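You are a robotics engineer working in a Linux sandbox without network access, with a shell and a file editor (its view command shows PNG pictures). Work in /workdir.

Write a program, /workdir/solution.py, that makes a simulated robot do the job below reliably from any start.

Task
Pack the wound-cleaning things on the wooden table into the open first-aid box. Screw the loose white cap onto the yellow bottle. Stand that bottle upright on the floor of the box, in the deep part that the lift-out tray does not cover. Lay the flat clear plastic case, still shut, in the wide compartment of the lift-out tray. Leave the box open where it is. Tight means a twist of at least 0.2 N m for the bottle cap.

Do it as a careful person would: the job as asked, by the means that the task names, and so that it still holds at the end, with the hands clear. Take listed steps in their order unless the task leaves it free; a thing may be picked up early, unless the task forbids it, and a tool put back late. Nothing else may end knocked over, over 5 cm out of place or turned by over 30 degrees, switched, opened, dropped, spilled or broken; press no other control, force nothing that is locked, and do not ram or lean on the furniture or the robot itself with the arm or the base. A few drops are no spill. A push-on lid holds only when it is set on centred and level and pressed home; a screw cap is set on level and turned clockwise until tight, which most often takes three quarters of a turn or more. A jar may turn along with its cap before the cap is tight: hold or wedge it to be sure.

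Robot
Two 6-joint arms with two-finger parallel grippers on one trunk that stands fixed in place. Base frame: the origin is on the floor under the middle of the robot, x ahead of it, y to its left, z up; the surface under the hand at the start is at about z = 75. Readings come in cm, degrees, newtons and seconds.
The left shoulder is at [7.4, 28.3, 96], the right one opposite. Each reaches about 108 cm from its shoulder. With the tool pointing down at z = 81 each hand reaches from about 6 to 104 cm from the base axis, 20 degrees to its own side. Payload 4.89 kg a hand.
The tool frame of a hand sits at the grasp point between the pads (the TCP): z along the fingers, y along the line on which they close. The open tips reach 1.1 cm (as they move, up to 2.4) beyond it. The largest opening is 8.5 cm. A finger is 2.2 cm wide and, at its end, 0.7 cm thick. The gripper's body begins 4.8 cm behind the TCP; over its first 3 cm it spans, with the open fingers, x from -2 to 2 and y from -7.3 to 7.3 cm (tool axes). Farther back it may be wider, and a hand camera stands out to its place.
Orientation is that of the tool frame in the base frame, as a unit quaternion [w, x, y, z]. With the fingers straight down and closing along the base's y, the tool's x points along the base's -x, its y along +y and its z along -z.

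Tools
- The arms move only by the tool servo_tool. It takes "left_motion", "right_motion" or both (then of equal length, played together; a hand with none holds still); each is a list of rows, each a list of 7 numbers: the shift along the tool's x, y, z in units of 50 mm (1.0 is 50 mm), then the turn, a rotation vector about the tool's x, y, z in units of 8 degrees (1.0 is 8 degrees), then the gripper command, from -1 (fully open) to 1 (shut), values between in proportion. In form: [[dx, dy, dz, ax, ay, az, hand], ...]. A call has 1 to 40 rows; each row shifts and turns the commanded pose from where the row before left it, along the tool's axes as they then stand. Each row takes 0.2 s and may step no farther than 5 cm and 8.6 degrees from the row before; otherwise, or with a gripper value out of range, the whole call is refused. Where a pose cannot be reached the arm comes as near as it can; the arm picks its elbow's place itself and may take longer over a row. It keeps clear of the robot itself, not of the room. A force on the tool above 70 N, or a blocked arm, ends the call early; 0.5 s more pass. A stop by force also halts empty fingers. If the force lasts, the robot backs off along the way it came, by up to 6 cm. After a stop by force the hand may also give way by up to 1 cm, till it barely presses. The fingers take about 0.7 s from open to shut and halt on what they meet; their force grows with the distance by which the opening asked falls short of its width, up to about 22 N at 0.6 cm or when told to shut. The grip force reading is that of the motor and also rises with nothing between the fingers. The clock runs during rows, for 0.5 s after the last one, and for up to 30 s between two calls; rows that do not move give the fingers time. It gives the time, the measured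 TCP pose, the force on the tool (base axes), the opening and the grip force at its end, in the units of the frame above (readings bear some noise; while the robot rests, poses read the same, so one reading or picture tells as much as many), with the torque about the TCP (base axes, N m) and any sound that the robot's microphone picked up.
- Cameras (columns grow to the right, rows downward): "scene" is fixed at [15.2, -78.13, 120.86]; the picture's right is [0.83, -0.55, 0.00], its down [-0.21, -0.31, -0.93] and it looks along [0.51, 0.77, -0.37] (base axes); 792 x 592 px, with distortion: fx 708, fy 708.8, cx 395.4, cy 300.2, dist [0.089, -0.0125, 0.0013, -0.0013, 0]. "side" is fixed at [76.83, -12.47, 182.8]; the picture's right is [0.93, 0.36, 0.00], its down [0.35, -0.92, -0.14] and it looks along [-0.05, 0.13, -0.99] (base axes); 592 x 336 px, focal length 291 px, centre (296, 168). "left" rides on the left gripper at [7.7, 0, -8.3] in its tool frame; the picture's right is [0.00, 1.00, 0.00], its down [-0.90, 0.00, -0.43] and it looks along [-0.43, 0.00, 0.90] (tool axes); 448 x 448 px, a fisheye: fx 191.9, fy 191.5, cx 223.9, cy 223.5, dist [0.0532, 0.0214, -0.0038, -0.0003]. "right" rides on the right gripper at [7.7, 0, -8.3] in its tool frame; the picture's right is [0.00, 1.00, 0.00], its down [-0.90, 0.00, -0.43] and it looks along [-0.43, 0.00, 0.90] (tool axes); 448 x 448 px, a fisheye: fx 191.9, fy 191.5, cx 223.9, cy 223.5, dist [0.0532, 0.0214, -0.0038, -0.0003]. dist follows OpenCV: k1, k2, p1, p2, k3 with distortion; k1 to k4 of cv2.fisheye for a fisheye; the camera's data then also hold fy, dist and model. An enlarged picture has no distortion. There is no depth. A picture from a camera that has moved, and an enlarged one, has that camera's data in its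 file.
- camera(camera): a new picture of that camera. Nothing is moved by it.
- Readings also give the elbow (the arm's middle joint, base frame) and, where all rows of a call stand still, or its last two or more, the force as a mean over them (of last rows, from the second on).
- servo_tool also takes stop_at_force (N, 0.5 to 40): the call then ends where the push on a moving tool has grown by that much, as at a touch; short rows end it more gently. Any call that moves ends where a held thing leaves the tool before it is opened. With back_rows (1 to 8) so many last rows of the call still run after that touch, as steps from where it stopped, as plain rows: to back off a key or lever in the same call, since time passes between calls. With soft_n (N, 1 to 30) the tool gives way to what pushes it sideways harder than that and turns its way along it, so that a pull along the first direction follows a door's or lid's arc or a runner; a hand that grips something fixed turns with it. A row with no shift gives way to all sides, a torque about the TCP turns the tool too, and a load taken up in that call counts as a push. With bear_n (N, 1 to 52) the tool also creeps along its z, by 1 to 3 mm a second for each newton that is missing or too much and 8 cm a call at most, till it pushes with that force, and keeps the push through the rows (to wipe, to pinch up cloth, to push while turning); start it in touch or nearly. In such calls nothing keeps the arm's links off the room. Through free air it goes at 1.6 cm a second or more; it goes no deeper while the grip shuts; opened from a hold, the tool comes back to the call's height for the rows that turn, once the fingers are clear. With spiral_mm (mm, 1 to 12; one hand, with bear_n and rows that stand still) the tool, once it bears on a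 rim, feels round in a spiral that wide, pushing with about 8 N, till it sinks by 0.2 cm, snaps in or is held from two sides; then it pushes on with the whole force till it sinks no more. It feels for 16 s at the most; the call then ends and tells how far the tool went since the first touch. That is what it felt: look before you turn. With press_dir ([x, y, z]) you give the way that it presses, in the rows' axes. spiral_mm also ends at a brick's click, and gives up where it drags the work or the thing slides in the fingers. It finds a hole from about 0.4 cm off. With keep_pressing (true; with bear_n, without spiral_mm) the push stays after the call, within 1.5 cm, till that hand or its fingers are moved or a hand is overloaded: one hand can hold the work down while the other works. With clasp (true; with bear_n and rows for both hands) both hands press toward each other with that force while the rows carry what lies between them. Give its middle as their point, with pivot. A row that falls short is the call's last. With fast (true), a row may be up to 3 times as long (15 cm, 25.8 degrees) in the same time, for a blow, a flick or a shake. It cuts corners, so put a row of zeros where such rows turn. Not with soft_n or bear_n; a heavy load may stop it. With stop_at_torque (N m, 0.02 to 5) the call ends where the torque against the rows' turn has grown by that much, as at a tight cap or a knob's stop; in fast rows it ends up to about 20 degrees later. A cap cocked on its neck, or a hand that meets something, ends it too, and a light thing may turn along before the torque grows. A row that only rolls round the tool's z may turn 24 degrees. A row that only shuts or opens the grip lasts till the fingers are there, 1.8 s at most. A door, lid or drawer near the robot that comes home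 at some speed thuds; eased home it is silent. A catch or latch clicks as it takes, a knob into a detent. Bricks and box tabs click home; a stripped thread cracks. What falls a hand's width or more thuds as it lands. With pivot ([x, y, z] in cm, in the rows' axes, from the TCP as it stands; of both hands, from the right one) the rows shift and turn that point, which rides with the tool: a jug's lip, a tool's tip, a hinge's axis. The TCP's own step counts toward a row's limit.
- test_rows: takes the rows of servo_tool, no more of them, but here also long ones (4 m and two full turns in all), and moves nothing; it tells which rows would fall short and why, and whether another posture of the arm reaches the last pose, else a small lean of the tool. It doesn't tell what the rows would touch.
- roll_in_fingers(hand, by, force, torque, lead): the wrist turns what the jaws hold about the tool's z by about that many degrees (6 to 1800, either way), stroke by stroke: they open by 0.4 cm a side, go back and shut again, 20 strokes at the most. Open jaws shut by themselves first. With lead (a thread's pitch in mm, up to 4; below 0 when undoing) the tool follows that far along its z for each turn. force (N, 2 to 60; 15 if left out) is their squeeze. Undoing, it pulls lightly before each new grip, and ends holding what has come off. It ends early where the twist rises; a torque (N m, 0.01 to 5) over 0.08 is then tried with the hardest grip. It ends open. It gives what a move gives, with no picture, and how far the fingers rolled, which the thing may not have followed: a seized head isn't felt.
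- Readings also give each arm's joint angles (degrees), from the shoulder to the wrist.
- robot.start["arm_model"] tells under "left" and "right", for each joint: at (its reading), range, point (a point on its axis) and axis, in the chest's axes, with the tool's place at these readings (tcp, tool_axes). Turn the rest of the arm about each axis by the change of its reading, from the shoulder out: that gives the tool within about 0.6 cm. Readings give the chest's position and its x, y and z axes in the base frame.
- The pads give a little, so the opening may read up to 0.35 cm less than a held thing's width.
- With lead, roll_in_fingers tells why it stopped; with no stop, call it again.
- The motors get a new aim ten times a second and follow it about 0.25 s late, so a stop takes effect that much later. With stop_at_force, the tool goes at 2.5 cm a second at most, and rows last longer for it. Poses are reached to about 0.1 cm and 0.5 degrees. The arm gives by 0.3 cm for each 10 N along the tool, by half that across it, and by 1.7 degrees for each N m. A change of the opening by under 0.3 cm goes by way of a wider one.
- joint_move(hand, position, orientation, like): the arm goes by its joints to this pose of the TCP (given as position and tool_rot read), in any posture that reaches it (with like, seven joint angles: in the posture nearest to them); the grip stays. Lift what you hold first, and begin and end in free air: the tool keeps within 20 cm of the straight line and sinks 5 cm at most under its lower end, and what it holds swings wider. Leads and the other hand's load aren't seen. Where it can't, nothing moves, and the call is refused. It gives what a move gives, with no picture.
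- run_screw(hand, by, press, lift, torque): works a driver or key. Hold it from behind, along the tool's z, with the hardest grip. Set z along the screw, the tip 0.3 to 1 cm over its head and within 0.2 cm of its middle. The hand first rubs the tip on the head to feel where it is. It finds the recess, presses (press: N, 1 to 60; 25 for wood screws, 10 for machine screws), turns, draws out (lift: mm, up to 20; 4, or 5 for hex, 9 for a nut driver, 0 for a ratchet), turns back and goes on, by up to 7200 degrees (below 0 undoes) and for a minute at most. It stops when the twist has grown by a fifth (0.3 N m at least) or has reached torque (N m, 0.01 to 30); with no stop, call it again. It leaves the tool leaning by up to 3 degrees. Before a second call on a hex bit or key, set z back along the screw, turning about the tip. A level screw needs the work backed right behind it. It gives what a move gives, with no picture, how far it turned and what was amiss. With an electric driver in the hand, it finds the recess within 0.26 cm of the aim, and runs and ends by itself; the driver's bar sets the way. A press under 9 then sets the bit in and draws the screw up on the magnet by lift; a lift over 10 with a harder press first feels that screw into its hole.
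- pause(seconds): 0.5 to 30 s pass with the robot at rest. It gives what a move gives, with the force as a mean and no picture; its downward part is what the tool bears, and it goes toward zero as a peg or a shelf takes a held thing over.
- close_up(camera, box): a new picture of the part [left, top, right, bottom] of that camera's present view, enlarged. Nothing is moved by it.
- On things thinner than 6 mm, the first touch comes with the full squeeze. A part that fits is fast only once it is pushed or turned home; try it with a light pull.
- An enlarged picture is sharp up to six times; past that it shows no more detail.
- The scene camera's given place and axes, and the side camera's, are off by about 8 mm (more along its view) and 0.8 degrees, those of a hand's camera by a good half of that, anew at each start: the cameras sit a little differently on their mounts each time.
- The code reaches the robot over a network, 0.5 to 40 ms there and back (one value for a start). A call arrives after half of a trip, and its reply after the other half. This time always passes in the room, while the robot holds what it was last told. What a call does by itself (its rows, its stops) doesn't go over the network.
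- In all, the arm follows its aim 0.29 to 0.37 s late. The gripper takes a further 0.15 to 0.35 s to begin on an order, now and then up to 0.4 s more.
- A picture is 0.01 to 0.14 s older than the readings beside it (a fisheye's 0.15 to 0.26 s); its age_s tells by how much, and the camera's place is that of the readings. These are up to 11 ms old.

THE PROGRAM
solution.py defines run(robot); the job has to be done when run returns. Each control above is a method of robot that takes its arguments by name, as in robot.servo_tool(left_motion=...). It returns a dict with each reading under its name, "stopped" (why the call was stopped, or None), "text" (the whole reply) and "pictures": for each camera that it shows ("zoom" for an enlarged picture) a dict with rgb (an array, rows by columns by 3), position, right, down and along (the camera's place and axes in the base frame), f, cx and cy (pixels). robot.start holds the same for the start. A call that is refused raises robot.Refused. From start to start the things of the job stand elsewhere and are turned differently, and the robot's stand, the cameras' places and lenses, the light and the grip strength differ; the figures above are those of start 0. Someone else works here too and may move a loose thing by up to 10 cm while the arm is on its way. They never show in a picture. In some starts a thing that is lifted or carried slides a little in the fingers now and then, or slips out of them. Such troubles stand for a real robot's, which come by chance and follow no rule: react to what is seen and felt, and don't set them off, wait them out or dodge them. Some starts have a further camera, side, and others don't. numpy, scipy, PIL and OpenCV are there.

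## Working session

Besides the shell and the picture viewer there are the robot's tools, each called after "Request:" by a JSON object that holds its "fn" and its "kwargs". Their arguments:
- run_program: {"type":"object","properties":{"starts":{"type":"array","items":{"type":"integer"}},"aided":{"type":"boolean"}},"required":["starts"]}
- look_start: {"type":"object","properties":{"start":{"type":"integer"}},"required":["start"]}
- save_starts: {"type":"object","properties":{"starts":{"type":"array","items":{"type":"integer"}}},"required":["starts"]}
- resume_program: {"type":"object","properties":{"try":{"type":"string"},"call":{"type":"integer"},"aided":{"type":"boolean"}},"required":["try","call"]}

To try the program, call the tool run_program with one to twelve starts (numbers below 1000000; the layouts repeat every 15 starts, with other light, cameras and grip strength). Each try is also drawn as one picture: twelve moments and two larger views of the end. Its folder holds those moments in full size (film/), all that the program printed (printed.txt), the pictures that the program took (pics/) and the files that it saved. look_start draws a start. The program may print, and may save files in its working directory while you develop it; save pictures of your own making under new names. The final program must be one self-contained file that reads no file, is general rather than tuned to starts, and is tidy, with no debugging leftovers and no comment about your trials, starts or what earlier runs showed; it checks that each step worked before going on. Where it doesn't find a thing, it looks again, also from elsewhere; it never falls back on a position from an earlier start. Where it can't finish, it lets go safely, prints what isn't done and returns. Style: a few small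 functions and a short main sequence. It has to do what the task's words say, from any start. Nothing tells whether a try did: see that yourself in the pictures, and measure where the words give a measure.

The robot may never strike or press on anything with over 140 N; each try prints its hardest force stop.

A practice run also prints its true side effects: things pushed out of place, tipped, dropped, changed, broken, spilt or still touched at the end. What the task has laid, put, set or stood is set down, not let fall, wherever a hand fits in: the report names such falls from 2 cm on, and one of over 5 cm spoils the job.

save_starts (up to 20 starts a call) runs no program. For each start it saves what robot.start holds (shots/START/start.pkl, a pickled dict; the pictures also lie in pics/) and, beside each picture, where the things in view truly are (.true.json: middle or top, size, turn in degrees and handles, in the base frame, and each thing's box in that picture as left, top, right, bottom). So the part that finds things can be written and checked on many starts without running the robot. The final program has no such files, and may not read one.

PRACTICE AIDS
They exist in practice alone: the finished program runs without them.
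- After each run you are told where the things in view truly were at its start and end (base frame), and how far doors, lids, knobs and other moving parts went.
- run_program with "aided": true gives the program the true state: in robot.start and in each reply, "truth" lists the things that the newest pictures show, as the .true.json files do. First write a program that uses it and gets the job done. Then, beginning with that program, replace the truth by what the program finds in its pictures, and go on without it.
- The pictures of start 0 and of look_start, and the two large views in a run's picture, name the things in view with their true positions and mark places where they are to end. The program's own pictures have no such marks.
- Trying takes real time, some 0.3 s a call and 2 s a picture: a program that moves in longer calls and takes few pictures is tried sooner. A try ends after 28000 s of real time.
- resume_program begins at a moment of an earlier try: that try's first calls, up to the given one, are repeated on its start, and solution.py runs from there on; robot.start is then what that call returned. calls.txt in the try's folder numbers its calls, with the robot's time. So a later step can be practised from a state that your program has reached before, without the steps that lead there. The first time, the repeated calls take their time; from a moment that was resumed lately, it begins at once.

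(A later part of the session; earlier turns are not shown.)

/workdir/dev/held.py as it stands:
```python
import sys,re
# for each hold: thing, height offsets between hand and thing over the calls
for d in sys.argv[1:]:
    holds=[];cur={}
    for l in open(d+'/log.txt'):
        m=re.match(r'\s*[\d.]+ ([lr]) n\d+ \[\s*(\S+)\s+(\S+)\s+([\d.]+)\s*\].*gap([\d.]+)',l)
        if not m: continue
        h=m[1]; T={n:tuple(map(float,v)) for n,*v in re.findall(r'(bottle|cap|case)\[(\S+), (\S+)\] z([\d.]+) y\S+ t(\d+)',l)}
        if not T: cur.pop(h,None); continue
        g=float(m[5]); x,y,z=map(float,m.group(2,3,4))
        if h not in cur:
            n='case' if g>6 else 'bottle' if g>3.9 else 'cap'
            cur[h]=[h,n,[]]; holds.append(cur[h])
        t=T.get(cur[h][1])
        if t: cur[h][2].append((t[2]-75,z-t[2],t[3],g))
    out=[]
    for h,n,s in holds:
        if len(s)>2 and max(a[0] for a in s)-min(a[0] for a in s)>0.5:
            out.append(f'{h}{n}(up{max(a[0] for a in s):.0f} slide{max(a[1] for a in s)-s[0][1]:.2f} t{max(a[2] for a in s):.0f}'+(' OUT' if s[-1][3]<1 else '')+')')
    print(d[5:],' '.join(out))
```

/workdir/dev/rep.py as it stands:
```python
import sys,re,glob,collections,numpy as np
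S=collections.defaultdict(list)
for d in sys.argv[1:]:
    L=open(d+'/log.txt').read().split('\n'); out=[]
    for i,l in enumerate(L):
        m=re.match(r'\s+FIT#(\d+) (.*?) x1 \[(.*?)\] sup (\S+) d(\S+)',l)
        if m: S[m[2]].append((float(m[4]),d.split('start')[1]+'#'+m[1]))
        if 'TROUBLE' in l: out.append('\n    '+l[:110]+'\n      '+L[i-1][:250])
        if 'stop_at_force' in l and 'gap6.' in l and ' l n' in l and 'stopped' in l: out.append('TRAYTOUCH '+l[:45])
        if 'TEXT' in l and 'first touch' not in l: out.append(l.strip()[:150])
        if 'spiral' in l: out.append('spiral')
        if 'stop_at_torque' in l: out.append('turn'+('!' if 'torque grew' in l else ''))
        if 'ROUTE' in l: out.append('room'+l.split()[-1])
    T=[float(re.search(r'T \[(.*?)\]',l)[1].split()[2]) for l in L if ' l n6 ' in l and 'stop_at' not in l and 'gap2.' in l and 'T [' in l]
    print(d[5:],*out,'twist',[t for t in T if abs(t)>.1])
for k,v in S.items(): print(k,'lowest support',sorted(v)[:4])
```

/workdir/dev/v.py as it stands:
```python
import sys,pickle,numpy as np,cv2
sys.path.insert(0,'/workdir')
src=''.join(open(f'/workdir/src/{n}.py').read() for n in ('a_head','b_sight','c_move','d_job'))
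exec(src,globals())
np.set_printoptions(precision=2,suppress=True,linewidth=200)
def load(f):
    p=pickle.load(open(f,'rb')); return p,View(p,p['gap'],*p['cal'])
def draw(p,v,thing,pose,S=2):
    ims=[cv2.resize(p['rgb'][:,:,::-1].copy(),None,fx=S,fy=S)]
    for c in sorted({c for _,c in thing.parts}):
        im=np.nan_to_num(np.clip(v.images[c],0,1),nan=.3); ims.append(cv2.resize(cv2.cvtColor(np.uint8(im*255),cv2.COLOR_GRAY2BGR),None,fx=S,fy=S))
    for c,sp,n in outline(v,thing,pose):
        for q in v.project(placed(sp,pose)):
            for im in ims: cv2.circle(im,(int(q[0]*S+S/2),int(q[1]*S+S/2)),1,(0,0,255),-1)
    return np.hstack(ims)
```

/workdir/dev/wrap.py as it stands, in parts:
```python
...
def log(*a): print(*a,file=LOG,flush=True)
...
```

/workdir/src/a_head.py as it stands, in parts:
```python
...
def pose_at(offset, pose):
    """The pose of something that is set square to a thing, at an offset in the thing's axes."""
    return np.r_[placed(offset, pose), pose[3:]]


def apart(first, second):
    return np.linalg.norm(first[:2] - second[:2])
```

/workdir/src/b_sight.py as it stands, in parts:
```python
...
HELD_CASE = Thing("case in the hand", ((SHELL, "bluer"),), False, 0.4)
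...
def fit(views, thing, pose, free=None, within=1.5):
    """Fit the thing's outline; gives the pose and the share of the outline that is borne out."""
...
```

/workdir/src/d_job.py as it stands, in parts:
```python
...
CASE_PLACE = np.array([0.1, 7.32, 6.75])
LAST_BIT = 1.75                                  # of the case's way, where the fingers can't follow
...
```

Request:
{"fn": "run_program", "kwargs": {"starts": [30,31,32,33,34,35,36,37,38,39,40,41], "aided": true}}

```text
start 30: the program ran to its end; ended at 499 s after 271 calls; force stops 0; side effects: none; picture: runs/017_start30/film.png
truly, at the start (base frame, cm): antiseptic bottle middle [54.8, 4.3, 79.7], turned -70.0 degrees; first-aid box well top [90.6, 8.3, 75.3], turned -89.0 degrees; clear plastic case middle [64.7, -42.4, 76.1], turned -71.0 degrees; wide tray well top [90.3, 21.4, 81.8], turned -89.0 degrees; bottle cap middle [62.0, 22.9, 75.9], turned -90.0 degrees; iodine swab sachet middle [67.0, -23.1, 75.8]; alcohol swab sachet middle [64.6, -27.3, 75.2]; alcohol swab sachet middle [67.5, -22.5, 75.2]; clear case lid middle [64.7, -42.4, 77.8], turned to -0.0 degrees (shut 0.0, open 95.0); bottle cap middle [90.4, -12.9, 85.7], turned -140.0 degrees; short wrapped bandage middle [77.1, -15.5, 76.3]; paper scrap middle [67.8, -13.3, 75.4]; long wrapped bandage middle [61.6, -1.6, 76.2]; torn foil wrapper middle [71.2, -6.9, 75.3]; alcohol bottle middle [90.4, -12.9, 80.6], turned -140.0 degrees; long gauze roll middle [76.9, 34.0, 76.3]
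truly, at the end (base frame, cm): antiseptic bottle middle [89.1, 8.1, 80.0], turned -69.0 degrees; first-aid box well top [90.6, 8.3, 75.3], turned -89.0 degrees; clear plastic case middle [90.3, 21.4, 82.9], turned 0.0 degrees; wide tray well top [90.3, 21.3, 81.7], turned -89.0 degrees; alcohol swab sachet middle [64.6, -27.3, 75.2]; iodine swab sachet middle [67.0, -23.1, 75.8]; alcohol swab sachet middle [67.5, -22.5, 75.2]; long gauze roll middle [76.9, 34.0, 76.3]; paper scrap middle [67.8, -13.3, 75.4]; short gauze roll middle [80.2, 29.2, 76.4]; short wrapped bandage middle [77.1, -15.5, 76.3]; plaster tape roll middle [84.7, 35.0, 76.2], turned 132.0 degrees; plaster tape roll middle [85.4, 30.8, 76.2], turned 132.0 degrees
truly, parts that move: clear case lid turns from 0 (shut) to 95 (open) degrees: -0 at the start, -0 to -0 on the way, -0 at the end; red latch turns from 0 (shut) to 70 (open) degrees: 70.1 at the start, 70.1 to 70.1 on the way, 70.1 at the end; first-aid box lid turns from 0 (shut) to 90 (open) degrees: 96.8 at the start, 96.8 to 96.8 on the way, 96.8 at the end; red carry handle turns from 0 (shut) to 90 (open) degrees: 0.4 at the start, 0.4 to 0.5 on the way, 0.5 at the end
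The job is done.

start 31: the program ran to its end; ended at 517 s after 272 calls; force stops 0; side effects: none; picture: runs/017_start31/film.png
truly, at the start (base frame, cm): antiseptic bottle middle [55.7, 20.2, 79.7], turned -43.0 degrees; first-aid box well top [90.6, 8.3, 75.3], turned -89.0 degrees; clear plastic case middle [88.5, -27.7, 76.1], turned -87.0 degrees; wide tray well top [90.3, 21.4, 81.8], turned -89.0 degrees; paper scrap middle [67.8, -13.3, 75.4]; iodine swab sachet middle [67.0, -23.1, 75.8]; long wrapped bandage middle [61.6, -1.6, 76.2]; alcohol swab sachet middle [67.5, -22.5, 75.2]; torn foil wrapper middle [71.2, -6.9, 75.3]; alcohol swab sachet middle [64.6, -27.3, 75.2]; short wrapped bandage middle [77.1, -15.5, 76.3]; torn paper sleeve middle [74.1, -3.6, 75.4]; bottle cap middle [90.4, -12.9, 85.7], turned -140.0 degrees; long gauze roll middle [76.9, 34.0, 76.3]; alcohol bottle middle [90.4, -12.9, 80.6], turned -140.0 degrees; paper scrap middle [83.7, 0.4, 75.3]
truly, at the end (base frame, cm): antiseptic bottle middle [89.2, 8.3, 80.0], turned -42.0 degrees; first-aid box well top [90.6, 8.3, 75.3], turned -89.0 degrees; clear plastic case middle [90.3, 21.4, 82.9], turned 1.0 degrees; wide tray well top [90.3, 21.3, 81.7], turned -89.0 degrees; alcohol swab sachet middle [64.6, -27.3, 75.2]; iodine swab sachet middle [67.0, -23.1, 75.8]; alcohol swab sachet middle [67.5, -22.5, 75.2]; long gauze roll middle [76.9, 34.0, 76.3]; paper scrap middle [67.8, -13.3, 75.4]; short gauze roll middle [80.2, 29.2, 76.4]; short wrapped bandage middle [77.1, -15.5, 76.3]; plaster tape roll middle [84.7, 35.0, 76.2], turned 132.0 degrees; plaster tape roll middle [85.4, 30.8, 76.2], turned 132.0 degrees
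truly, parts that move: clear case lid turns from 0 (shut) to 95 (open) degrees: -0 at the start, -0 to -0 on the way, -0 at the end; red latch turns from 0 (shut) to 70 (open) degrees: 70.1 at the start, 70.1 to 70.1 on the way, 70.1 at the end; first-aid box lid turns from 0 (shut) to 90 (open) degrees: 96.8 at the start, 96.8 to 96.9 on the way, 96.9 at the end; red carry handle turns from 0 (shut) to 90 (open) degrees: 0.4 at the start, 0.4 to 0.5 on the way, 0.5 at the end
The job is done.

start 32: the program ran to its end; ended at 626 s after 342 calls; force stops 0; side effects: none; picture: runs/017_start32/film.png
truly, at the start (base frame, cm): antiseptic bottle middle [66.5, 31.5, 79.7], turned -134.0 degrees; first-aid box well top [90.6, 8.3, 75.3], turned -89.0 degrees; clear plastic case middle [57.7, -15.5, 76.1], turned -83.0 degrees; wide tray well top [90.3, 21.4, 81.8], turned -89.0 degrees; long gauze roll middle [76.9, 34.0, 76.3]; bottle cap middle [62.0, 22.9, 75.9], turned -90.0 degrees; short gauze roll middle [80.2, 29.2, 76.4]; clear case lid middle [57.8, -15.5, 77.8], turned to -0.0 degrees (shut 0.0, open 95.0); plaster tape roll middle [84.7, 35.0, 76.2], turned 132.0 degrees; plaster tape roll middle [85.4, 30.8, 76.2], turned 132.0 degrees; long wrapped bandage middle [61.6, -1.6, 76.2]; paper scrap middle [67.8, -13.3, 75.4]; iodine swab sachet middle [67.0, -23.1, 75.8]; alcohol swab sachet middle [67.5, -22.5, 75.2]; lift-out tray middle [90.4, 19.4, 83.1], turned -89.0 degrees; alcohol swab sachet middle [64.6, -27.3, 75.2]
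truly, at the end (base frame, cm): antiseptic bottle middle [89.2, 8.2, 80.0], turned -135.0 degrees; first-aid box well top [90.6, 8.3, 75.3], turned -89.0 degrees; clear plastic case middle [90.5, 21.3, 82.9], turned 2.0 degrees; wide tray well top [90.3, 21.3, 81.7], turned -89.0 degrees; alcohol swab sachet middle [64.6, -27.3, 75.2]; iodine swab sachet middle [67.0, -23.1, 75.8]; alcohol swab sachet middle [67.5, -22.5, 75.2]; long gauze roll middle [76.9, 34.0, 76.3]; paper scrap middle [67.8, -13.3, 75.4]; short gauze roll middle [80.2, 29.2, 76.4]; short wrapped bandage middle [77.1, -15.5, 76.3]; plaster tape roll middle [84.7, 35.0, 76.2], turned 132.0 degrees; plaster tape roll middle [85.4, 30.8, 76.2], turned 132.0 degrees
truly, parts that move: clear case lid turns from 0 (shut) to 95 (open) degrees: -0 at the start, -0 to -0 on the way, -0 at the end; red latch turns from 0 (shut) to 70 (open) degrees: 70.1 at the start, 70.1 to 70.1 on the way, 70.1 at the end; first-aid box lid turns from 0 (shut) to 90 (open) degrees: 96.8 at the start, 96.8 to 96.8 on the way, 96.8 at the end; red carry handle turns from 0 (shut) to 90 (open) degrees: 0.4 at the start, 0.4 to 0.5 on the way, 0.5 at the end
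Beginning the step again: the case is not seen where it should be.
The job is done.

start 33: the program ran to its end; ended at 495 s after 272 calls; force stops 0; side effects: none; picture: runs/017_start33/film.png
truly, at the start (base frame, cm): antiseptic bottle middle [56.4, 28.1, 79.7], turned 130.0 degrees; first-aid box well top [90.6, 3.3, 75.3], turned -89.0 degrees; clear plastic case middle [54.4, -27.0, 76.1], turned 129.0 degrees; wide tray well top [90.3, 16.4, 81.8], turned -89.0 degrees; clear case lid middle [54.3, -27.0, 77.8], turned to -0.0 degrees (shut 0.0, open 95.0); long wrapped bandage middle [61.6, -6.6, 76.2]; long gauze roll middle [76.9, 29.0, 76.3]; paper scrap middle [67.8, -18.3, 75.4]; torn foil wrapper middle [71.2, -11.9, 75.3]; iodine swab sachet middle [67.0, -28.1, 75.8]; alcohol swab sachet middle [67.5, -27.5, 75.2]; bottle cap middle [62.0, 17.9, 75.9], turned -90.0 degrees; torn paper sleeve middle [74.1, -8.6, 75.4]; plaster tape roll middle [84.7, 30.0, 76.2], turned 132.0 degrees; short gauze roll middle [80.2, 24.2, 76.4]; alcohol swab sachet middle [64.6, -32.3, 75.2]
truly, at the end (base frame, cm): antiseptic bottle middle [89.4, 3.2, 80.0], turned 131.0 degrees; first-aid box well top [90.6, 3.3, 75.3], turned -89.0 degrees; clear plastic case middle [90.4, 16.2, 82.9], turned -178.0 degrees; wide tray well top [90.3, 16.3, 81.7], turned -89.0 degrees; alcohol swab sachet middle [64.6, -32.3, 75.2]; iodine swab sachet middle [67.0, -28.1, 75.8]; alcohol swab sachet middle [67.5, -27.5, 75.2]; paper scrap middle [67.8, -18.3, 75.4]; long gauze roll middle [76.9, 29.0, 76.3]; short wrapped bandage middle [77.1, -20.5, 76.3]; torn foil wrapper middle [71.2, -11.9, 75.3]; short gauze roll middle [80.2, 24.2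, 76.4]; long wrapped bandage middle [61.6, -6.6, 76.2]; plaster tape roll middle [84.7, 30.0, 76.2], turned 132.0 degrees
truly, parts that move: clear case lid turns from 0 (shut) to 95 (open) degrees: -0 at the start, -0 to -0 on the way, -0 at the end; red latch turns from 0 (shut) to 70 (open) degrees: 70.1 at the start, 70.1 to 70.1 on the way, 70.1 at the end; first-aid box lid turns from 0 (shut) to 90 (open) degrees: 96.8 at the start, 96.8 to 96.8 on the way, 96.8 at the end; red carry handle turns from 0 (shut) to 90 (open) degrees: 0.4 at the start, 0.4 to 0.5 on the way, 0.5 at the end
The job is done.

start 34: the program ran to its end; ended at 510 s after 272 calls; force stops 0; side effects: none; picture: runs/017_start34/film.png
truly, at the start (base frame, cm): antiseptic bottle middle [50.7, 28.8, 79.7], turned 147.0 degrees; first-aid box well top [85.6, 8.3, 75.3], turned -89.0 degrees; clear plastic case middle [76.3, -28.7, 76.1], turned 154.0 degrees; wide tray well top [85.3, 21.4, 81.8], turned -89.0 degrees; long gauze roll middle [71.9, 34.0, 76.3]; long wrapped bandage middle [56.6, -1.6, 76.2]; paper scrap middle [62.8, -13.3, 75.4]; torn foil wrapper middle [66.2, -6.9, 75.3]; iodine swab sachet middle [62.0, -23.1, 75.8]; plaster tape roll middle [79.7, 35.0, 76.2], turned 132.0 degrees; bottle cap middle [57.0, 22.9, 75.9], turned -90.0 degrees; short gauze roll middle [75.2, 29.2, 76.4]; torn paper sleeve middle [69.1, -3.6, 75.4]; alcohol swab sachet middle [62.5, -22.5, 75.2]; short wrapped bandage middle [72.1, -15.5, 76.3]; bottle cap middle [85.4, -12.9, 85.7], turned -140.0 degrees
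truly, at the end (base frame, cm): antiseptic bottle middle [84.1, 8.2, 80.0], turned 147.0 degrees; first-aid box well top [85.6, 8.3, 75.3], turned -89.0 degrees; clear plastic case middle [85.0, 21.0, 82.9], turned -176.0 degrees; wide tray well top [85.3, 21.3, 81.7], turned -89.0 degrees; alcohol swab sachet middle [59.6, -27.3, 75.2]; iodine swab sachet middle [62.0, -23.1, 75.8]; alcohol swab sachet middle [62.5, -22.5, 75.2]; long gauze roll middle [71.9, 34.0, 76.3]; short gauze roll middle [75.2, 29.2, 76.4]; plaster tape roll middle [79.7, 35.0, 76.2], turned 132.0 degrees; paper scrap middle [62.8, -13.3, 75.4]; short wrapped bandage middle [72.1, -15.5, 76.3]; plaster tape roll middle [80.4, 30.8, 76.2], turned 132.0 degrees; cough syrup carton middle [87.1, -42.0, 77.1], turned -90.0 degrees; clear case lid middle [85.0, 21.0, 84.5], turned to -0.0 degrees (shut 0.0, open 95.0); bottle cap middle [85.4, -12.9, 85.7], turned -140.0 degrees
truly, parts that move: clear case lid turns from 0 (shut) to 95 (open) degrees: -0 at the start, -0 to -0 on the way, -0 at the end; red latch turns from 0 (shut) to 70 (open) degrees: 70.1 at the start, 70.1 to 70.1 on the way, 70.1 at the end; first-aid box lid turns from 0 (shut) to 90 (open) degrees: 96.8 at the start, 96.8 to 96.8 on the way, 96.8 at the end; red carry handle turns from 0 (shut) to 90 (open) degrees: 0.4 at the start, 0.4 to 0.5 on the way, 0.5 at the end; carton flap turns from 0 (shut) to 88 (open) degrees: -0 at the start, -0 to -0 on the way, -0 at the end
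The job is done.

start 35: the program ran to its end; ended at 514 s after 271 calls; force stops 0; side effects: none; picture: runs/017_start35/film.png
truly, at the start (base frame, cm): antiseptic bottle middle [68.5, 5.4, 79.7], turned -172.0 degrees; first-aid box well top [90.6, 8.3, 75.3], turned -89.0 degrees; clear plastic case middle [81.5, -28.3, 76.1], turned 29.0 degrees; wide tray well top [90.3, 21.4, 81.8], turned -89.0 degrees; iodine swab sachet middle [67.0, -23.1, 75.8]; alcohol swab sachet middle [64.6, -27.3, 75.2]; alcohol swab sachet middle [67.5, -22.5, 75.2]; long gauze roll middle [76.9, 34.0, 76.3]; paper scrap middle [67.8, -13.3, 75.4]; short gauze roll middle [80.2, 29.2, 76.4]; clear case lid middle [81.5, -28.3, 77.8], turned to -0.0 degrees (shut 0.0, open 95.0); plaster tape roll middle [84.7, 35.0, 76.2], turned 132.0 degrees; bottle cap middle [62.0, 22.9, 75.9], turned -90.0 degrees; short wrapped bandage middle [77.1, -15.5, 76.3]; plaster tape roll middle [85.4, 30.8, 76.2], turned 132.0 degrees; torn foil wrapper middle [71.2, -6.9, 75.3]
truly, at the end (base frame, cm): antiseptic bottle middle [89.5, 8.2, 80.0], turned -170.0 degrees; first-aid box well top [90.6, 8.3, 75.3], turned -89.0 degrees; clear plastic case middle [90.5, 21.5, 82.9], turned 0.0 degrees; wide tray well top [90.3, 21.3, 81.7], turned -89.0 degrees; alcohol swab sachet middle [64.6, -27.3, 75.2]; iodine swab sachet middle [67.0, -23.1, 75.8]; alcohol swab sachet middle [67.5, -22.5, 75.2]; long gauze roll middle [76.9, 34.0, 76.3]; paper scrap middle [67.8, -13.3, 75.4]; short gauze roll middle [80.2, 29.2, 76.4]; short wrapped bandage middle [77.1, -15.5, 76.3]; plaster tape roll middle [84.7, 35.0, 76.2], turned 132.0 degrees; plaster tape roll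 middle [85.4, 30.8, 76.2], turned 132.0 degrees
truly, parts that move: clear case lid turns from 0 (shut) to 95 (open) degrees: -0 at the start, -0 to -0 on the way, -0 at the end; red latch turns from 0 (shut) to 70 (open) degrees: 70.1 at the start, 70.1 to 70.1 on the way, 70.1 at the end; first-aid box lid turns from 0 (shut) to 90 (open) degrees: 96.8 at the start, 96.8 to 96.8 on the way, 96.8 at the end; red carry handle turns from 0 (shut) to 90 (open) degrees: 0.4 at the start, 0.4 to 0.5 on the way, 0.5 at the end; carton flap turns from 0 (shut) to 88 (open) degrees: -0 at the start, -0 to -0 on the way, -0 at the end
The job is done.

start 36: the program ran to its end; ended at 765 s after 411 calls; force stops 0; side effects: none; picture: runs/017_start36/film.png
truly, at the start (base frame, cm): antiseptic bottle middle [80.7, 21.1, 79.7], turned -77.0 degrees; first-aid box well top [95.6, 8.3, 75.3], turned -89.0 degrees; clear plastic case middle [61.0, -41.6, 76.1], turned 102.0 degrees; wide tray well top [95.3, 21.4, 81.8], turned -89.0 degrees; long wrapped bandage middle [66.6, -1.6, 76.2]; paper scrap middle [72.8, -13.3, 75.4]; bottle cap middle [67.0, 22.9, 75.9], turned -90.0 degrees; iodine swab sachet middle [72.0, -23.1, 75.8]; alcohol swab sachet middle [72.5, -22.5, 75.2]; alcohol swab sachet middle [69.6, -27.3, 75.2]; torn foil wrapper middle [76.2, -6.9, 75.3]; clear case lid middle [60.9, -41.6, 77.8], turned to -0.0 degrees (shut 0.0, open 95.0); short wrapped bandage middle [82.1, -15.5, 76.3]; torn paper sleeve middle [79.1, -3.6, 75.4]; long gauze roll middle [81.9, 34.0, 76.3]; short gauze roll middle [85.2, 29.2, 76.4]
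truly, at the end (base frame, cm): antiseptic bottle middle [94.0, 8.3, 80.0], turned -77.0 degrees; first-aid box well top [95.6, 8.3, 75.3], turned -89.0 degrees; clear plastic case middle [95.5, 21.5, 82.9], turned -179.0 degrees; wide tray well top [95.3, 21.3, 81.7], turned -89.0 degrees; alcohol swab sachet middle [69.6, -27.3, 75.2]; iodine swab sachet middle [72.0, -23.1, 75.8]; alcohol swab sachet middle [72.5, -22.5, 75.2]; long gauze roll middle [81.9, 34.0, 76.3]; paper scrap middle [72.8, -13.3, 75.4]
truly, parts that move: clear case lid turns from 0 (shut) to 95 (open) degrees: -0 at the start, -0 to -0 on the way, -0 at the end; first-aid box lid turns from 0 (shut) to 90 (open) degrees: 96.8 at the start, 96.8 to 96.8 on the way, 96.8 at the end; red carry handle turns from 0 (shut) to 90 (open) degrees: 0.4 at the start, 0.4 to 0.5 on the way, 0.5 at the end; red latch turns from 0 (shut) to 70 (open) degrees: 70.1 at the start, 70.1 to 70.1 on the way, 70.1 at the end
Beginning the step again: the case is not seen where it should be.
Beginning the step again: the thing has slipped from the fingers.
Beginning the step again: the case in the hand is not seen where it should be.
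The job is done.

start 37: the program ran to its end; ended at 496 s after 271 calls; force stops 0; side effects: none; picture: runs/017_start37/film.png
truly, at the start (base frame, cm): antiseptic bottle middle [52.8, 11.5, 79.7], turned -113.0 degrees; first-aid box well top [85.6, 8.3, 75.3], turned -89.0 degrees; clear plastic case middle [57.6, -41.6, 76.1], turned 57.0 degrees; wide tray well top [85.3, 21.4, 81.8], turned -89.0 degrees; iodine swab sachet middle [62.0, -23.1, 75.8]; long gauze roll middle [71.9, 34.0, 76.3]; alcohol swab sachet middle [62.5, -22.5, 75.2]; alcohol swab sachet middle [59.6, -27.3, 75.2]; bottle cap middle [85.4, -12.9, 85.7], turned -140.0 degrees; paper scrap middle [62.8, -13.3, 75.4]; clear case lid middle [57.5, -41.5, 77.8], turned to -0.0 degrees (shut 0.0, open 95.0); short wrapped bandage middle [72.1, -15.5, 76.3]; short gauze roll middle [75.2, 29.2, 76.4]; plaster tape roll middle [79.7, 35.0, 76.2], turned 132.0 degrees; plaster tape roll middle [80.4, 30.8, 76.2], turned 132.0 degrees; bottle cap middle [57.0, 22.9, 75.9], turned -90.0 degrees
truly, at the end (base frame, cm): antiseptic bottle middle [83.7, 8.4, 80.0], turned -112.0 degrees; first-aid box well top [85.6, 8.3, 75.3], turned -89.0 degrees; clear plastic case middle [85.2, 21.1, 82.9], turned 1.0 degrees; wide tray well top [85.3, 21.3, 81.7], turned -89.0 degrees; alcohol swab sachet middle [59.6, -27.3, 75.2]; iodine swab sachet middle [62.0, -23.1, 75.8]; alcohol swab sachet middle [62.5, -22.5, 75.2]; long gauze roll middle [71.9, 34.0, 76.3]; short gauze roll middle [75.2, 29.2, 76.4]; plaster tape roll middle [79.7, 35.0, 76.2], turned 132.0 degrees; paper scrap middle [62.8, -13.3, 75.4]; short wrapped bandage middle [72.1, -15.5, 76.3];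 plaster tape roll middle [80.4, 30.8, 76.2], turned 132.0 degrees; cough syrup carton middle [87.1, -42.0, 77.1], turned -90.0 degrees; clear case lid middle [85.2, 21.1, 84.5], turned to -0.0 degrees (shut 0.0, open 95.0); bottle cap middle [85.4, -12.9, 85.7], turned -140.0 degrees
truly, parts that move: clear case lid turns from 0 (shut) to 95 (open) degrees: -0 at the start, -0 to -0 on the way, -0 at the end; red latch turns from 0 (shut) to 70 (open) degrees: 70.1 at the start, 70.1 to 70.1 on the way, 70.1 at the end; first-aid box lid turns from 0 (shut) to 90 (open) degrees: 96.8 at the start, 96.8 to 96.8 on the way, 96.8 at the end; red carry handle turns from 0 (shut) to 90 (open) degrees: 0.4 at the start, 0.4 to 0.5 on the way, 0.5 at the end; carton flap turns from 0 (shut) to 88 (open) degrees: -0 at the start, -0 to -0 on the way, -0 at the end
The job is done.

start 38: the program ran to its end; ended at 500 s after 271 calls; force stops 0; side effects: none; picture: runs/017_start38/film.png
truly, at the start (base frame, cm): antiseptic bottle middle [54.5, 19.3, 79.7], turned 174.0 degrees; first-aid box well top [90.6, 8.3, 75.3], turned -89.0 degrees; clear plastic case middle [64.2, -35.2, 76.1], turned 139.0 degrees; wide tray well top [90.3, 21.4, 81.8], turned -89.0 degrees; long gauze roll middle [76.9, 34.0, 76.3]; long wrapped bandage middle [61.6, -1.6, 76.2]; bottle cap middle [62.0, 22.9, 75.9], turned -90.0 degrees; paper scrap middle [67.8, -13.3, 75.4]; short gauze roll middle [80.2, 29.2, 76.4]; iodine swab sachet middle [67.0, -23.1, 75.8]; plaster tape roll middle [84.7, 35.0, 76.2], turned 132.0 degrees; alcohol swab sachet middle [67.5, -22.5, 75.2]; torn foil wrapper middle [71.2, -6.9, 75.3]; alcohol swab sachet middle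 [64.6, -27.3, 75.2]; plaster tape roll middle [85.4, 30.8, 76.2], turned 132.0 degrees; clear case lid middle [64.2, -35.2, 77.8], turned to -0.0 degrees (shut 0.0, open 95.0)
truly, at the end (base frame, cm): antiseptic bottle middle [89.6, 8.3, 80.0], turned 176.0 degrees; first-aid box well top [90.6, 8.3, 75.3], turned -89.0 degrees; clear plastic case middle [90.5, 21.1, 82.9], turned -179.0 degrees; wide tray well top [90.3, 21.3, 81.7], turned -89.0 degrees; alcohol swab sachet middle [64.6, -27.3, 75.2]; iodine swab sachet middle [67.0, -23.1, 75.8]; alcohol swab sachet middle [67.5, -22.5, 75.2]; long gauze roll middle [76.9, 34.0, 76.3]; paper scrap middle [67.8, -13.3, 75.4]; short gauze roll middle [80.2, 29.2, 76.4]; short wrapped bandage middle [77.1, -15.5, 76.3]; plaster tape roll middle [84.7, 35.0, 76.2], turned 132.0 degrees; plaster tape roll middle [85.4, 30.8, 76.2], turned 132.0 degrees
truly, parts that move: clear case lid turns from 0 (shut) to 95 (open) degrees: -0 at the start, -0 to -0 on the way, -0 at the end; red latch turns from 0 (shut) to 70 (open) degrees: 70.1 at the start, 70.1 to 70.1 on the way, 70.1 at the end; first-aid box lid turns from 0 (shut) to 90 (open) degrees: 96.8 at the start, 96.8 to 96.8 on the way, 96.8 at the end; red carry handle turns from 0 (shut) to 90 (open) degrees: 0.4 at the start, 0.4 to 0.5 on the way, 0.5 at the end
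The job is done.

start 39: the program ran to its end; ended at 530 s after 272 calls; force stops 0; side effects: none; picture: runs/017_start39/film.png
truly, at the start (base frame, cm): antiseptic bottle middle [61.0, 36.6, 79.7], turned 146.0 degrees; first-aid box well top [85.6, 13.3, 75.3], turned -89.0 degrees; clear plastic case middle [74.6, -22.3, 76.1], turned 111.0 degrees; wide tray well top [85.3, 26.4, 81.8], turned -89.0 degrees; long wrapped bandage middle [56.7, 3.4, 76.2]; torn foil wrapper middle [66.2, -1.9, 75.3]; paper scrap middle [62.8, -8.3, 75.4]; torn paper sleeve middle [69.1, 1.4, 75.4]; short wrapped bandage middle [72.1, -10.5, 76.3]; iodine swab sachet middle [62.0, -18.1, 75.8]; bottle cap middle [85.4, -7.9, 85.7], turned -140.0 degrees; alcohol swab sachet middle [62.5, -17.5, 75.2]; alcohol swab sachet middle [59.6, -22.3, 75.2]; paper scrap middle [78.7, 5.4, 75.3]; long gauze roll middle [71.9, 39.0, 76.3]; alcohol bottle middle [85.4, -7.9, 80.6], turned -140.0 degrees
truly, at the end (base frame, cm): antiseptic bottle middle [84.1, 13.4, 80.0], turned 147.0 degrees; first-aid box well top [85.6, 13.3, 75.3], turned -89.0 degrees; clear plastic case middle [85.1, 26.3, 82.9], turned -179.0 degrees; wide tray well top [85.3, 26.3, 81.7], turned -89.0 degrees; alcohol swab sachet middle [59.6, -22.3, 75.2]; long gauze roll middle [71.9, 39.0, 76.3]; iodine swab sachet middle [62.0, -18.1, 75.8]; short gauze roll middle [75.2, 34.2, 76.4]; alcohol swab sachet middle [62.5, -17.5, 75.2]; plaster tape roll middle [79.7, 40.0, 76.2], turned 132.0 degrees; plaster tape roll middle [80.4, 35.8, 76.2], turned 132.0 degrees; clear case lid middle [85.1, 26.3, 84.5], turned to -0.0 degrees (shut 0.0, open 95.0); cough syrup carton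 middle [87.1, -37.0, 77.1], turned -90.0 degrees; paper scrap middle [62.8, -8.3, 75.4]; lift-out tray middle [85.4, 24.3, 83.1], turned -89.0 degrees; short wrapped bandage middle [72.1, -10.5, 76.3]
truly, parts that move: clear case lid turns from 0 (shut) to 95 (open) degrees: -0 at the start, -0 to -0 on the way, -0 at the end; red latch turns from 0 (shut) to 70 (open) degrees: 70.1 at the start, 70.1 to 70.1 on the way, 70.1 at the end; first-aid box lid turns from 0 (shut) to 90 (open) degrees: 96.8 at the start, 96.8 to 96.8 on the way, 96.8 at the end; red carry handle turns from 0 (shut) to 90 (open) degrees: 0.4 at the start, 0.4 to 0.5 on the way, 0.5 at the end
The job is done.

start 40: the program ran to its end; ended at 588 s after 326 calls; force stops 0; side effects: none; picture: runs/017_start40/film.png
truly, at the start (base frame, cm): antiseptic bottle middle [70.7, 16.5, 79.7], turned -127.0 degrees; first-aid box well top [90.6, 8.3, 75.3], turned -89.0 degrees; clear plastic case middle [55.3, -25.1, 76.1], turned 107.0 degrees; wide tray well top [90.3, 21.4, 81.8], turned -89.0 degrees; bottle cap middle [62.0, 22.9, 75.9], turned -90.0 degrees; long wrapped bandage middle [61.6, -1.6, 76.2]; clear case lid middle [55.2, -25.1, 77.8], turned to -0.0 degrees (shut 0.0, open 95.0); paper scrap middle [67.8, -13.3, 75.4]; torn foil wrapper middle [71.2, -6.9, 75.3]; iodine swab sachet middle [67.0, -23.1, 75.8]; alcohol swab sachet middle [67.5, -22.5, 75.2]; long gauze roll middle [76.9, 34.0, 76.3]; torn paper sleeve middle [74.1, -3.6, 75.4]; alcohol swab sachet middle [64.6, -27.3, 75.2]; short wrapped bandage middle [77.1, -15.5, 76.3]; short gauze roll middle [80.2, 29.2, 76.4]
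truly, at the end (base frame, cm): antiseptic bottle middle [89.4, 8.3, 80.0], turned -128.0 degrees; first-aid box well top [90.6, 8.3, 75.3], turned -89.0 degrees; clear plastic case middle [90.4, 21.2, 82.9], turned 180.0 degrees; wide tray well top [90.3, 21.3, 81.7], turned -89.0 degrees; alcohol swab sachet middle [64.6, -27.3, 75.2]; iodine swab sachet middle [67.0, -23.1, 75.8]; alcohol swab sachet middle [67.5, -22.5, 75.2]; long gauze roll middle [76.9, 34.0, 76.3]; paper scrap middle [67.8, -13.3, 75.4]; short gauze roll middle [80.2, 29.2, 76.4]; short wrapped bandage middle [77.1, -15.5, 76.3]; plaster tape roll middle [84.7, 35.0, 76.2], turned 132.0 degrees; plaster tape roll middle [85.4, 30.8, 76.2], turned 132.0 degrees
truly, parts that move: clear case lid turns from 0 (shut) to 95 (open) degrees: -0 at the start, -0 to -0 on the way, -0 at the end; red latch turns from 0 (shut) to 70 (open) degrees: 70.1 at the start, 70.1 to 70.1 on the way, 70.1 at the end; first-aid box lid turns from 0 (shut) to 90 (open) degrees: 96.8 at the start, 96.8 to 96.8 on the way, 96.8 at the end; red carry handle turns from 0 (shut) to 90 (open) degrees: 0.4 at the start, 0.4 to 0.5 on the way, 0.5 at the end
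Beginning the step again: the capped bottle was set down on the way.
The job is done.

start 41: the program ran to its end; ended at 602 s after 317 calls; force stops 0; side effects: none; picture: runs/017_start41/film.png
truly, at the start (base frame, cm): antiseptic bottle middle [72.4, 7.4, 79.7], turned 54.0 degrees; first-aid box well top [90.6, 8.3, 75.3], turned -89.0 degrees; clear plastic case middle [70.7, -49.2, 76.1], turned -174.0 degrees; wide tray well top [90.3, 21.4, 81.8], turned -89.0 degrees; alcohol swab sachet middle [64.6, -27.3, 75.2]; iodine swab sachet middle [67.0, -23.1, 75.8]; alcohol swab sachet middle [67.5, -22.5, 75.2]; paper scrap middle [67.8, -13.3, 75.4]; bottle cap middle [62.0, 22.9, 75.9], turned -90.0 degrees; long wrapped bandage middle [61.6, -1.6, 76.2]; short wrapped bandage middle [77.1, -15.5, 76.3]; torn foil wrapper middle [71.2, -6.9, 75.3]; clear case lid middle [70.7, -49.3, 77.8], turned to -0.0 degrees (shut 0.0, open 95.0); torn paper sleeve middle [74.1, -3.6, 75.4]; bottle cap middle [90.4, -12.9, 85.7], turned -140.0 degrees
truly, at the end (base frame, cm): antiseptic bottle middle [89.3, 8.0, 80.0], turned 56.0 degrees; first-aid box well top [90.6, 8.3, 75.3], turned -89.0 degrees; clear plastic case middle [90.2, 21.1, 82.9], turned -179.0 degrees; wide tray well top [90.3, 21.3, 81.7], turned -89.0 degrees; alcohol swab sachet middle [64.6, -27.3, 75.2]; iodine swab sachet middle [67.0, -23.1, 75.8]; long gauze roll middle [76.9, 34.0, 76.3]; paper scrap middle [67.8, -13.3, 75.4]; short gauze roll middle [80.2, 29.2, 76.4]; short wrapped bandage middle [77.1, -15.5, 76.3]; plaster tape roll middle [84.7, 35.0, 76.2], turned 132.0 degrees; plaster tape roll middle [85.4, 30.8, 76.2], turned 132.0 degrees
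truly, parts that move: clear case lid turns from 0 (shut) to 95 (open) degrees: -0 at the start, -0 to -0 on the way, -0 at the end; red latch turns from 0 (shut) to 70 (open) degrees: 70.1 at the start, 70.1 to 70.1 on the way, 70.1 at the end; first-aid box lid turns from 0 (shut) to 90 (open) degrees: 96.8 at the start, 96.8 to 96.8 on the way, 96.8 at the end; red carry handle turns from 0 (shut) to 90 (open) degrees: 0.4 at the start, 0.4 to 0.5 on the way, 0.5 at the end
Beginning the step again: the case is not seen where it should be.
The job is done.
```

```bash
cd /workdir; python3 dev/held.py runs/017_start*; python3 dev/rep.py runs/017_start* | cut -c1-260; grep -B12 -A10 "TROUBLE the case in the hand" runs/017_start36/log.txt | sed 's/bottle\[.*cap\[[^c]*case/case/' | cut -c1-230; grep -B3 "TROUBLE the thing has" runs/017_start36/log.txt | sed 's/bottle\[.*cap\[[^c]*case/case/' | cut -c1-230
```

```text
017_start30 lbottle(up1 slide0.03 t0) lcap(up11 slide0.05 t0) lbottle(up1 slide0.00 t0) lcap(up20 slide0.04 t2) rcase(up3 slide0.04 t0) lcase(up12 slide0.04 t0)
017_start31 lbottle(up1 slide0.04 t1) lcap(up11 slide0.03 t0) lbottle(up1 slide0.06 t0) lcap(up20 slide0.02 t1) rcase(up3 slide0.01 t0) lcase(up12 slide0.03 t0)
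017_start32 lbottle(up1 slide0.06 t0) lcap(up12 slide0.07 t0) lbottle(up1 slide0.02 t0) lcap(up20 slide0.06 t2) rcase(up3 slide0.03 t1) rcase(up3 slide0.02 t0) lcase(up12 slide0.01 t0)
017_start33 lbottle(up1 slide0.03 t0) lcap(up11 slide0.06 t0) lbottle(up1 slide0.03 t0) lcap(up20 slide0.00 t1) rcase(up3 slide0.12 t1) lcase(up12 slide0.05 t0)
017_start34 lbottle(up1 slide0.05 t0) lcap(up11 slide0.02 t1) lbottle(up1 slide0.02 t0) lcap(up20 slide0.05 t0) rcase(up3 slide0.07 t1) lcase(up12 slide0.07 t1)
017_start35 lbottle(up1 slide0.02 t0) lcap(up11 slide0.02 t1) lbottle(up1 slide0.06 t0) lcap(up20 slide0.03 t1) rcase(up3 slide0.04 t1) lcase(up12 slide0.07 t0)
017_start36 lbottle(up1 slide0.02 t0) lcap(up11 slide0.06 t1) lbottle(up1 slide0.54 t1) lcap(up20 slide0.00 t1) rcase(up3 slide3.00 t0 OUT) lcase(up12 slide0.12 t1) lcase(up12 slide0.03 t1)
017_start37 lbottle(up1 slide0.00 t0) lcap(up11 slide0.03 t0) lbottle(up1 slide0.02 t0) lcap(up20 slide0.03 t1) rcase(up3 slide0.02 t0) lcase(up12 slide0.07 t1)
017_start38 lbottle(up1 slide0.02 t0) lcap(up11 slide0.04 t0) lbottle(up1 slide0.04 t1) lcap(up20 slide0.03 t1) rcase(up3 slide0.09 t0) lcase(up12 slide0.05 t0)
017_start39 lbottle(up1 slide0.03 t0) lcap(up11 slide0.00 t1) lbottle(up1 slide0.00 t0) lcap(up20 slide0.03 t1) rcase(up3 slide0.18 t1) lcase(up12 slide0.08 t0)
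017_start40 lbottle(up1 slide0.52 t0) lcap(up11 slide0.01 t1) lbottle(up1 slide1.16 t0) lbottle(up1 slide0.01 t0) lcap(up20 slide0.03 t1) rcase(up4 slide0.00 t1) lcase(up12 slide0.16 t3)
017_start41 lbottle(up1 slide0.02 t0) lcap(up11 slide0.03 t1) lbottle(up1 slide0.02 t0) lcap(up20 slide0.05 t2) rcase(up3 slide0.02 t0) lcase(up12 slide0.06 t1)
017_start30 room8.0 turn turn! room7.9 room7.9 twist [0.33]
017_start31 room8.0 spiral turn turn! room7.9 room7.8 twist [0.35]
017_start32 room6.6 spiral turn turn! room7.9 room7.8 
    TROUBLE the case is not seen where it should be
         FIT#55 case x1 [69.38 12.29 75.    0.85  0.    0.  ] sup 0.00 d0.00 case[75.1, 16.9] z75.0 y1 t0 room8.0 twist [0.34]
017_start33 room8.0 spiral turn turn! room7.9 room7.9 twist [0.33]
017_start34 room8.0 spiral turn turn! room7.9 room7.9 twist [0.34]
017_start35 room6.4 turn turn! room7.9 room7.8 twist [0.34]
017_start36 room7.8 spiral turn turn! room7.9 
    TROUBLE the case is not seen where it should be
         FIT#51 case x1 [ 60.88 -41.52  75.   -78.11   0.     0.  ] sup 0.00 d0.00 case[53.2, -45.1] z75.0 y105 t0 room7.9 
    TROUBLE the thing has slipped from the fingers
       537.3 r n26 [74.57 12.58 80.52] yaw1 gap0.02 F [-0.4  0.8  0. ] T [ 0.01  0.   -0.02] j6 29  stopped in row 26 (right hand): the held thing left the tool; the commanded bottle[94.0, 8.3] z75.3 y-77 t0 cap[94.0, 8.2] z83.3 y-81 t0 case[73.8, 12.8] z7 
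    TROUBLE the case in the hand is not seen where it should be
         FIT#79 case in the hand x1 [96.56 21.31 82.83  0.44  0.89  0.  ] sup 0.75 d1.31 case[95.2, 21.3] z83.4 y-179 t0 TRAYTOUCH  653.7 l n14 [73.39 12.69 78.52] yaw-4 gap6.6 twist [0.33]
017_start37 room8.0 turn turn! room7.9 room7.9 twist [0.34]
017_start38 room8.0 turn turn! room7.9 room7.2 twist [0.34]
017_start39 room7.0 spiral turn turn! room7.9 room7.9 twist [0.33]
017_start40 room7.8 spiral turn turn! room7.9 
    TROUBLE the capped bottle was set down on the way
       311.5 l n5 [62.46 11.98 89.72] yaw0 gap5.71 F [ 0.4 -0.3 -0.7] T [ 0.01  0.01 -0.01] j6 16   room7.9 room7.9 twist [0.31, 0.39]
017_start41 room7.8 spiral turn turn! room7.9 
    TROUBLE the case is not seen where it should be
         FIT#51 case x1 [ 70.64 -49.36  75.     6.31   0.     0.  ] sup 0.00 d0.00 case[76.2, -52.9] z75.0 y-174 t0 room7.9 twist [0.31, 0.37]
bottle lowest support [(0.66, '36#13'), (0.71, '35#13'), (0.74, '37#13'), (0.75, '35#11')]
cap lowest support [(0.79, '36#21'), (0.87, '40#21'), (0.89, '31#21'), (0.9, '39#21')]
capped bottle lowest support [(0.47, '37#37'), (0.53, '30#37'), (0.53, '30#38'), (0.56, '37#36')]
box lowest support [(0.26, '32#53'), (0.27, '35#35'), (0.28, '30#53'), (0.29, '32#35')]
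bottle in the box lowest support [(0.52, '38#39'), (0.53, '41#39'), (0.54, '36#39'), (0.55, '31#39')]
case lowest support [(0.0, '32#55'), (0.0, '36#51'), (0.0, '41#51'), (0.78, '38#52')]
case in the hand lowest support [(0.65, '38#57'), (0.68, '41#69'), (0.73, '35#57'), (0.73, '40#70')]
case in the tray lowest support [(0.51, '34#58'), (0.52, '36#95'), (0.57, '32#74'), (0.58, '35#58')]
 621.5 l n4 [71.68 12.92 86.29] yaw-4 gap8.53 F [0.5 0.7 0.5] T [-0.01  0.02 -0.03] j6 9  
   FIT#76 case x1 [73.84 12.78 75.   -4.39  0.    0.  ] sup 0.82 d0.04 case[73.8, 12.8] z75.0 y176 t0
 626.5 l n15 [73.1  12.84 80.31] yaw-4 gap8.53 F [-0.1  1.   0.2] T [ 0.   -0.02  0.  ] j6 9 {'stop_at_force': 3} 
   FIT#77 case x1 [73.86 12.81 75.   -4.34  0.    0.  ] sup 0.93 d0.03 case[73.8, 12.8] z75.0 y176 t0
 629.6 l n6 [73.45 12.77 78.46] yaw-4 gap8.53 F [ 0.5 -0.2  0.1] T [0.   0.02 0.05] j6 9 {'stop_at_force': 3} 
   FIT#78 case x1 [73.87 12.81 75.   -4.23  0.    0.  ] sup 0.91 d0.01 case[73.8, 12.8] z75.0 y176 t0
 633.0 l n1 [73.47 12.74 78.51] yaw-4 gap6.61 F [1.  0.2 0.4] T [-0.03 -0.07  0.01] j6 9   case[73.8, 12.6] z75.0 y176 t0
 634.9 l n6 [73.5  12.84 90.24] yaw-4 gap6.61 F [ 0.5 -0.5 -1.2] T [ 0.   -0.03  0.01] j6 9   case[73.9, 12.7] z86.7 y176 t0
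 637.5 l n10 [94.93 21.22 90.28] yaw0 gap6.61 F [-0.4 -0.2 -1.4] T [-0.01  0.03  0.  ] j6 5   case[95.3, 21.1] z86.7 y-180 t1
 638.7 l n3 [94.93 21.21 90.26] yaw1 gap6.61 F [ 0.3 -0.1 -0.1] T [-0.01  0.    0.04] j6 6   case[95.3, 21.1] z86.7 y-179 t1
 642.1 l n14 [94.82 21.43 86.96] yaw1 gap6.61 F [ 1.  -0.9  0.3] T [0.   0.01 0.  ] j6 6 {'stop_at_force': 3}  case[95.2, 21.3] z83.4 y-179 t0
   FIT#79 case in the hand x1 [96.56 21.31 82.83  0.44  0.89  0.  ] sup 0.75 d1.31 case[95.2, 21.3] z83.4 y-179 t0
TROUBLE the case in the hand is not seen where it should be
 644.9 l n4 [94.83 21.44 90.45] yaw1 gap6.61 F [1.3 0.3 0.6] T [ 0.03  0.01 -0.02] j6 6   case[95.2, 21.3] z86.9 y-179 t0
 647.5 l n10 [73.44 12.92 90.43] yaw-5 gap6.61 F [ 0.  -0.8 -0.8] T [ 0.02  0.   -0.02] j6 8   case[73.9, 12.8] z86.8 y175 t1
 649.2 l n5 [73.48 12.71 82.52] yaw-4 gap6.61 F [-0.4  0.  -0.4] T [-0.01 -0.01 -0.02] j6 9   case[73.9, 12.5] z79.0 y176 t0
 651.4 l n8 [73.37 12.65 80.08] yaw-4 gap6.61 F [-0.6  0.   0. ] T [-0.02  0.02  0.  ] j6 9 {'stop_at_force': 3}  case[73.8, 12.5] z76.5 y176 t0
 653.7 l n14 [73.39 12.69 78.52] yaw-4 gap6.61 F [ 0.1 -0.5  0.6] T [ 0.05  0.04 -0.02] j6 9 {'stop_at_force': 3} stopped in row 9 (left hand): the force on the tool changed by as much as w case[73.8, 12.5] z75.0 y176 t0
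 654.9 l n1 [73.39 12.69 78.52] yaw-4 gap8.18 F [ 0.8  0.8 -0.2] T [ 0.03 -0.01 -0.02] j6 9  
 656.5 l n5 [73.32 12.73 86.44] yaw-4 gap8.18 F [ 0.3 -0.4 -0.3] T [0.04 0.   0.05] j6 9  
 658.0 l n4 [73.27 12.77 91.09] yaw-4 gap8.18 F [ 0.6 -0.4  0.1] T [-0.02 -0.06 -0.03] j6 9  
 661.6 l n15 [ 52.05  41.88 103.91] yaw-0 gap8.18 F [-0.1 -0.1  0.1] T [-0.04 -0.01  0.03] j6 -17  
 662.8 l n3 [ 52.02  42.03 104.  ] yaw0 gap8.18 F [ 0.1 -0.8 -0.7] T [ 0.01 -0.01  0.02] j6 -17  
   ROUTE [ 53.08 -45.07] -> [74.5 12.5] wanted [74.5 12.5] least room 7.9
 530.9 r n4 [ 53.08 -45.11  80.68] yaw-75 gap6.54 F [ 0.2 -0.8 -0.7] T [ 0.02 -0.01 -0.01] j6 54   case[53.0, -45.1] z78.2 y105 t0
 537.3 r n26 [74.57 12.58 80.52] yaw1 gap0.02 F [-0.4  0.8  0. ] T [ 0.01  0.   -0.02] j6 29  stopped in row 26 (right hand): the held thing left the tool; the commanded case[73.8, 12.8] z75.0 y176 t0
TROUBLE the thing has slipped from the fingers
```

```bash
cd /workdir && python3 - <<'EOF'
exec(open('/workdir/dev/v.py').read())
import glob,re
res=[]
for lg in sorted(glob.glob('runs/01[3-7]_start*/log.txt')):
    d=lg[:-8]; box=None
    for l in open(lg):
        m=re.search(r'FIT#(\d+) (box x1|case in the hand x1) \[(.*?)\]',l)
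        if not m: continue
        q=np.array(m[3].split(),float)
        if m[2].startswith('box'): box=q; continue
        p,v=load(f'{d}/{int(m[1]):03d}_left.pkl'); t=p['T']['clear plastic case']
        inside=pose_at(np.array([0,0,LAST_BIT]),pose_at(CASE_PLACE,box)); tr=np.r_[t['centre'][:2],t['foot_top_z'][0]]
        o=[]
        for free in ([0,1,2,4],[1,2,4],[0,1,4]):
            f,s=fit([v],HELD_CASE,inside,free,1.2); o.append(np.r_[f[:3]-tr,f[4],s,apart(f,inside)])
        res.append(o)
        if o[0][5]>.7 or abs(o[0][3])>3.5: print(d[5:],t['tilt'],*o)
res=np.array(res); print(len(res)); print('mean',res.mean(0)); print('max',res.max(0)); print('min',res.min(0))
EOF
```

```text
016_start25 2 [ 1.1  -0.17 -0.04 -0.36  0.74  0.99] [ 0.14 -0.13  0.   -1.79  0.49  0.23] [ 1.15 -0.12 -0.2   0.03  0.64  1.03]
016_start29 3 [ 0.38  0.09 -0.06 -4.75  0.77  0.61] [-0.12  0.27  0.65  1.06  0.52  0.52] [0.4  0.31 0.8  5.22 0.65 0.77]
017_start36 0 [ 1.37  0.01 -0.58  0.87  0.75  1.31] [ 0.05 -0.19  0.31  3.5   0.6   0.19] [ 0.84 -0.11  0.1   5.54  0.65  0.79]
017_start40 3 [ 1.02 -0.05  0.02 -2.46  0.73  0.96] [ 0.06 -0.05 -0.06 -1.99  0.48  0.09] [ 1.02 -0.05  0.   -2.25  0.71  0.96]
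017_start41 1 [ 1.21  0.03 -0.3  -0.02  0.68  1.14] [ 0.07 -0.04 -0.18  2.15  0.6   0.11] [ 1.22  0.02  0.2  -5.81  0.58  1.16]
29
mean [[ 0.51  0.02 -0.32 -1.69  0.76  0.59]
 [-0.02 -0.    0.19  2.88  0.57  0.29]
 [ 0.36  0.01  0.03 -0.32  0.64  0.49]]
max [[1.37 0.23 0.02 0.87 0.89 1.31]
 [0.17 0.42 0.66 9.01 0.7  0.6 ]
 [1.22 0.37 0.8  5.54 0.8  1.16]]
min [[ 0.24 -0.18 -0.58 -4.75  0.62  0.32]
 [-0.26 -0.41 -0.3  -3.96  0.33  0.04]
 [ 0.02 -0.27 -0.3  -6.73  0.51  0.16]]
```

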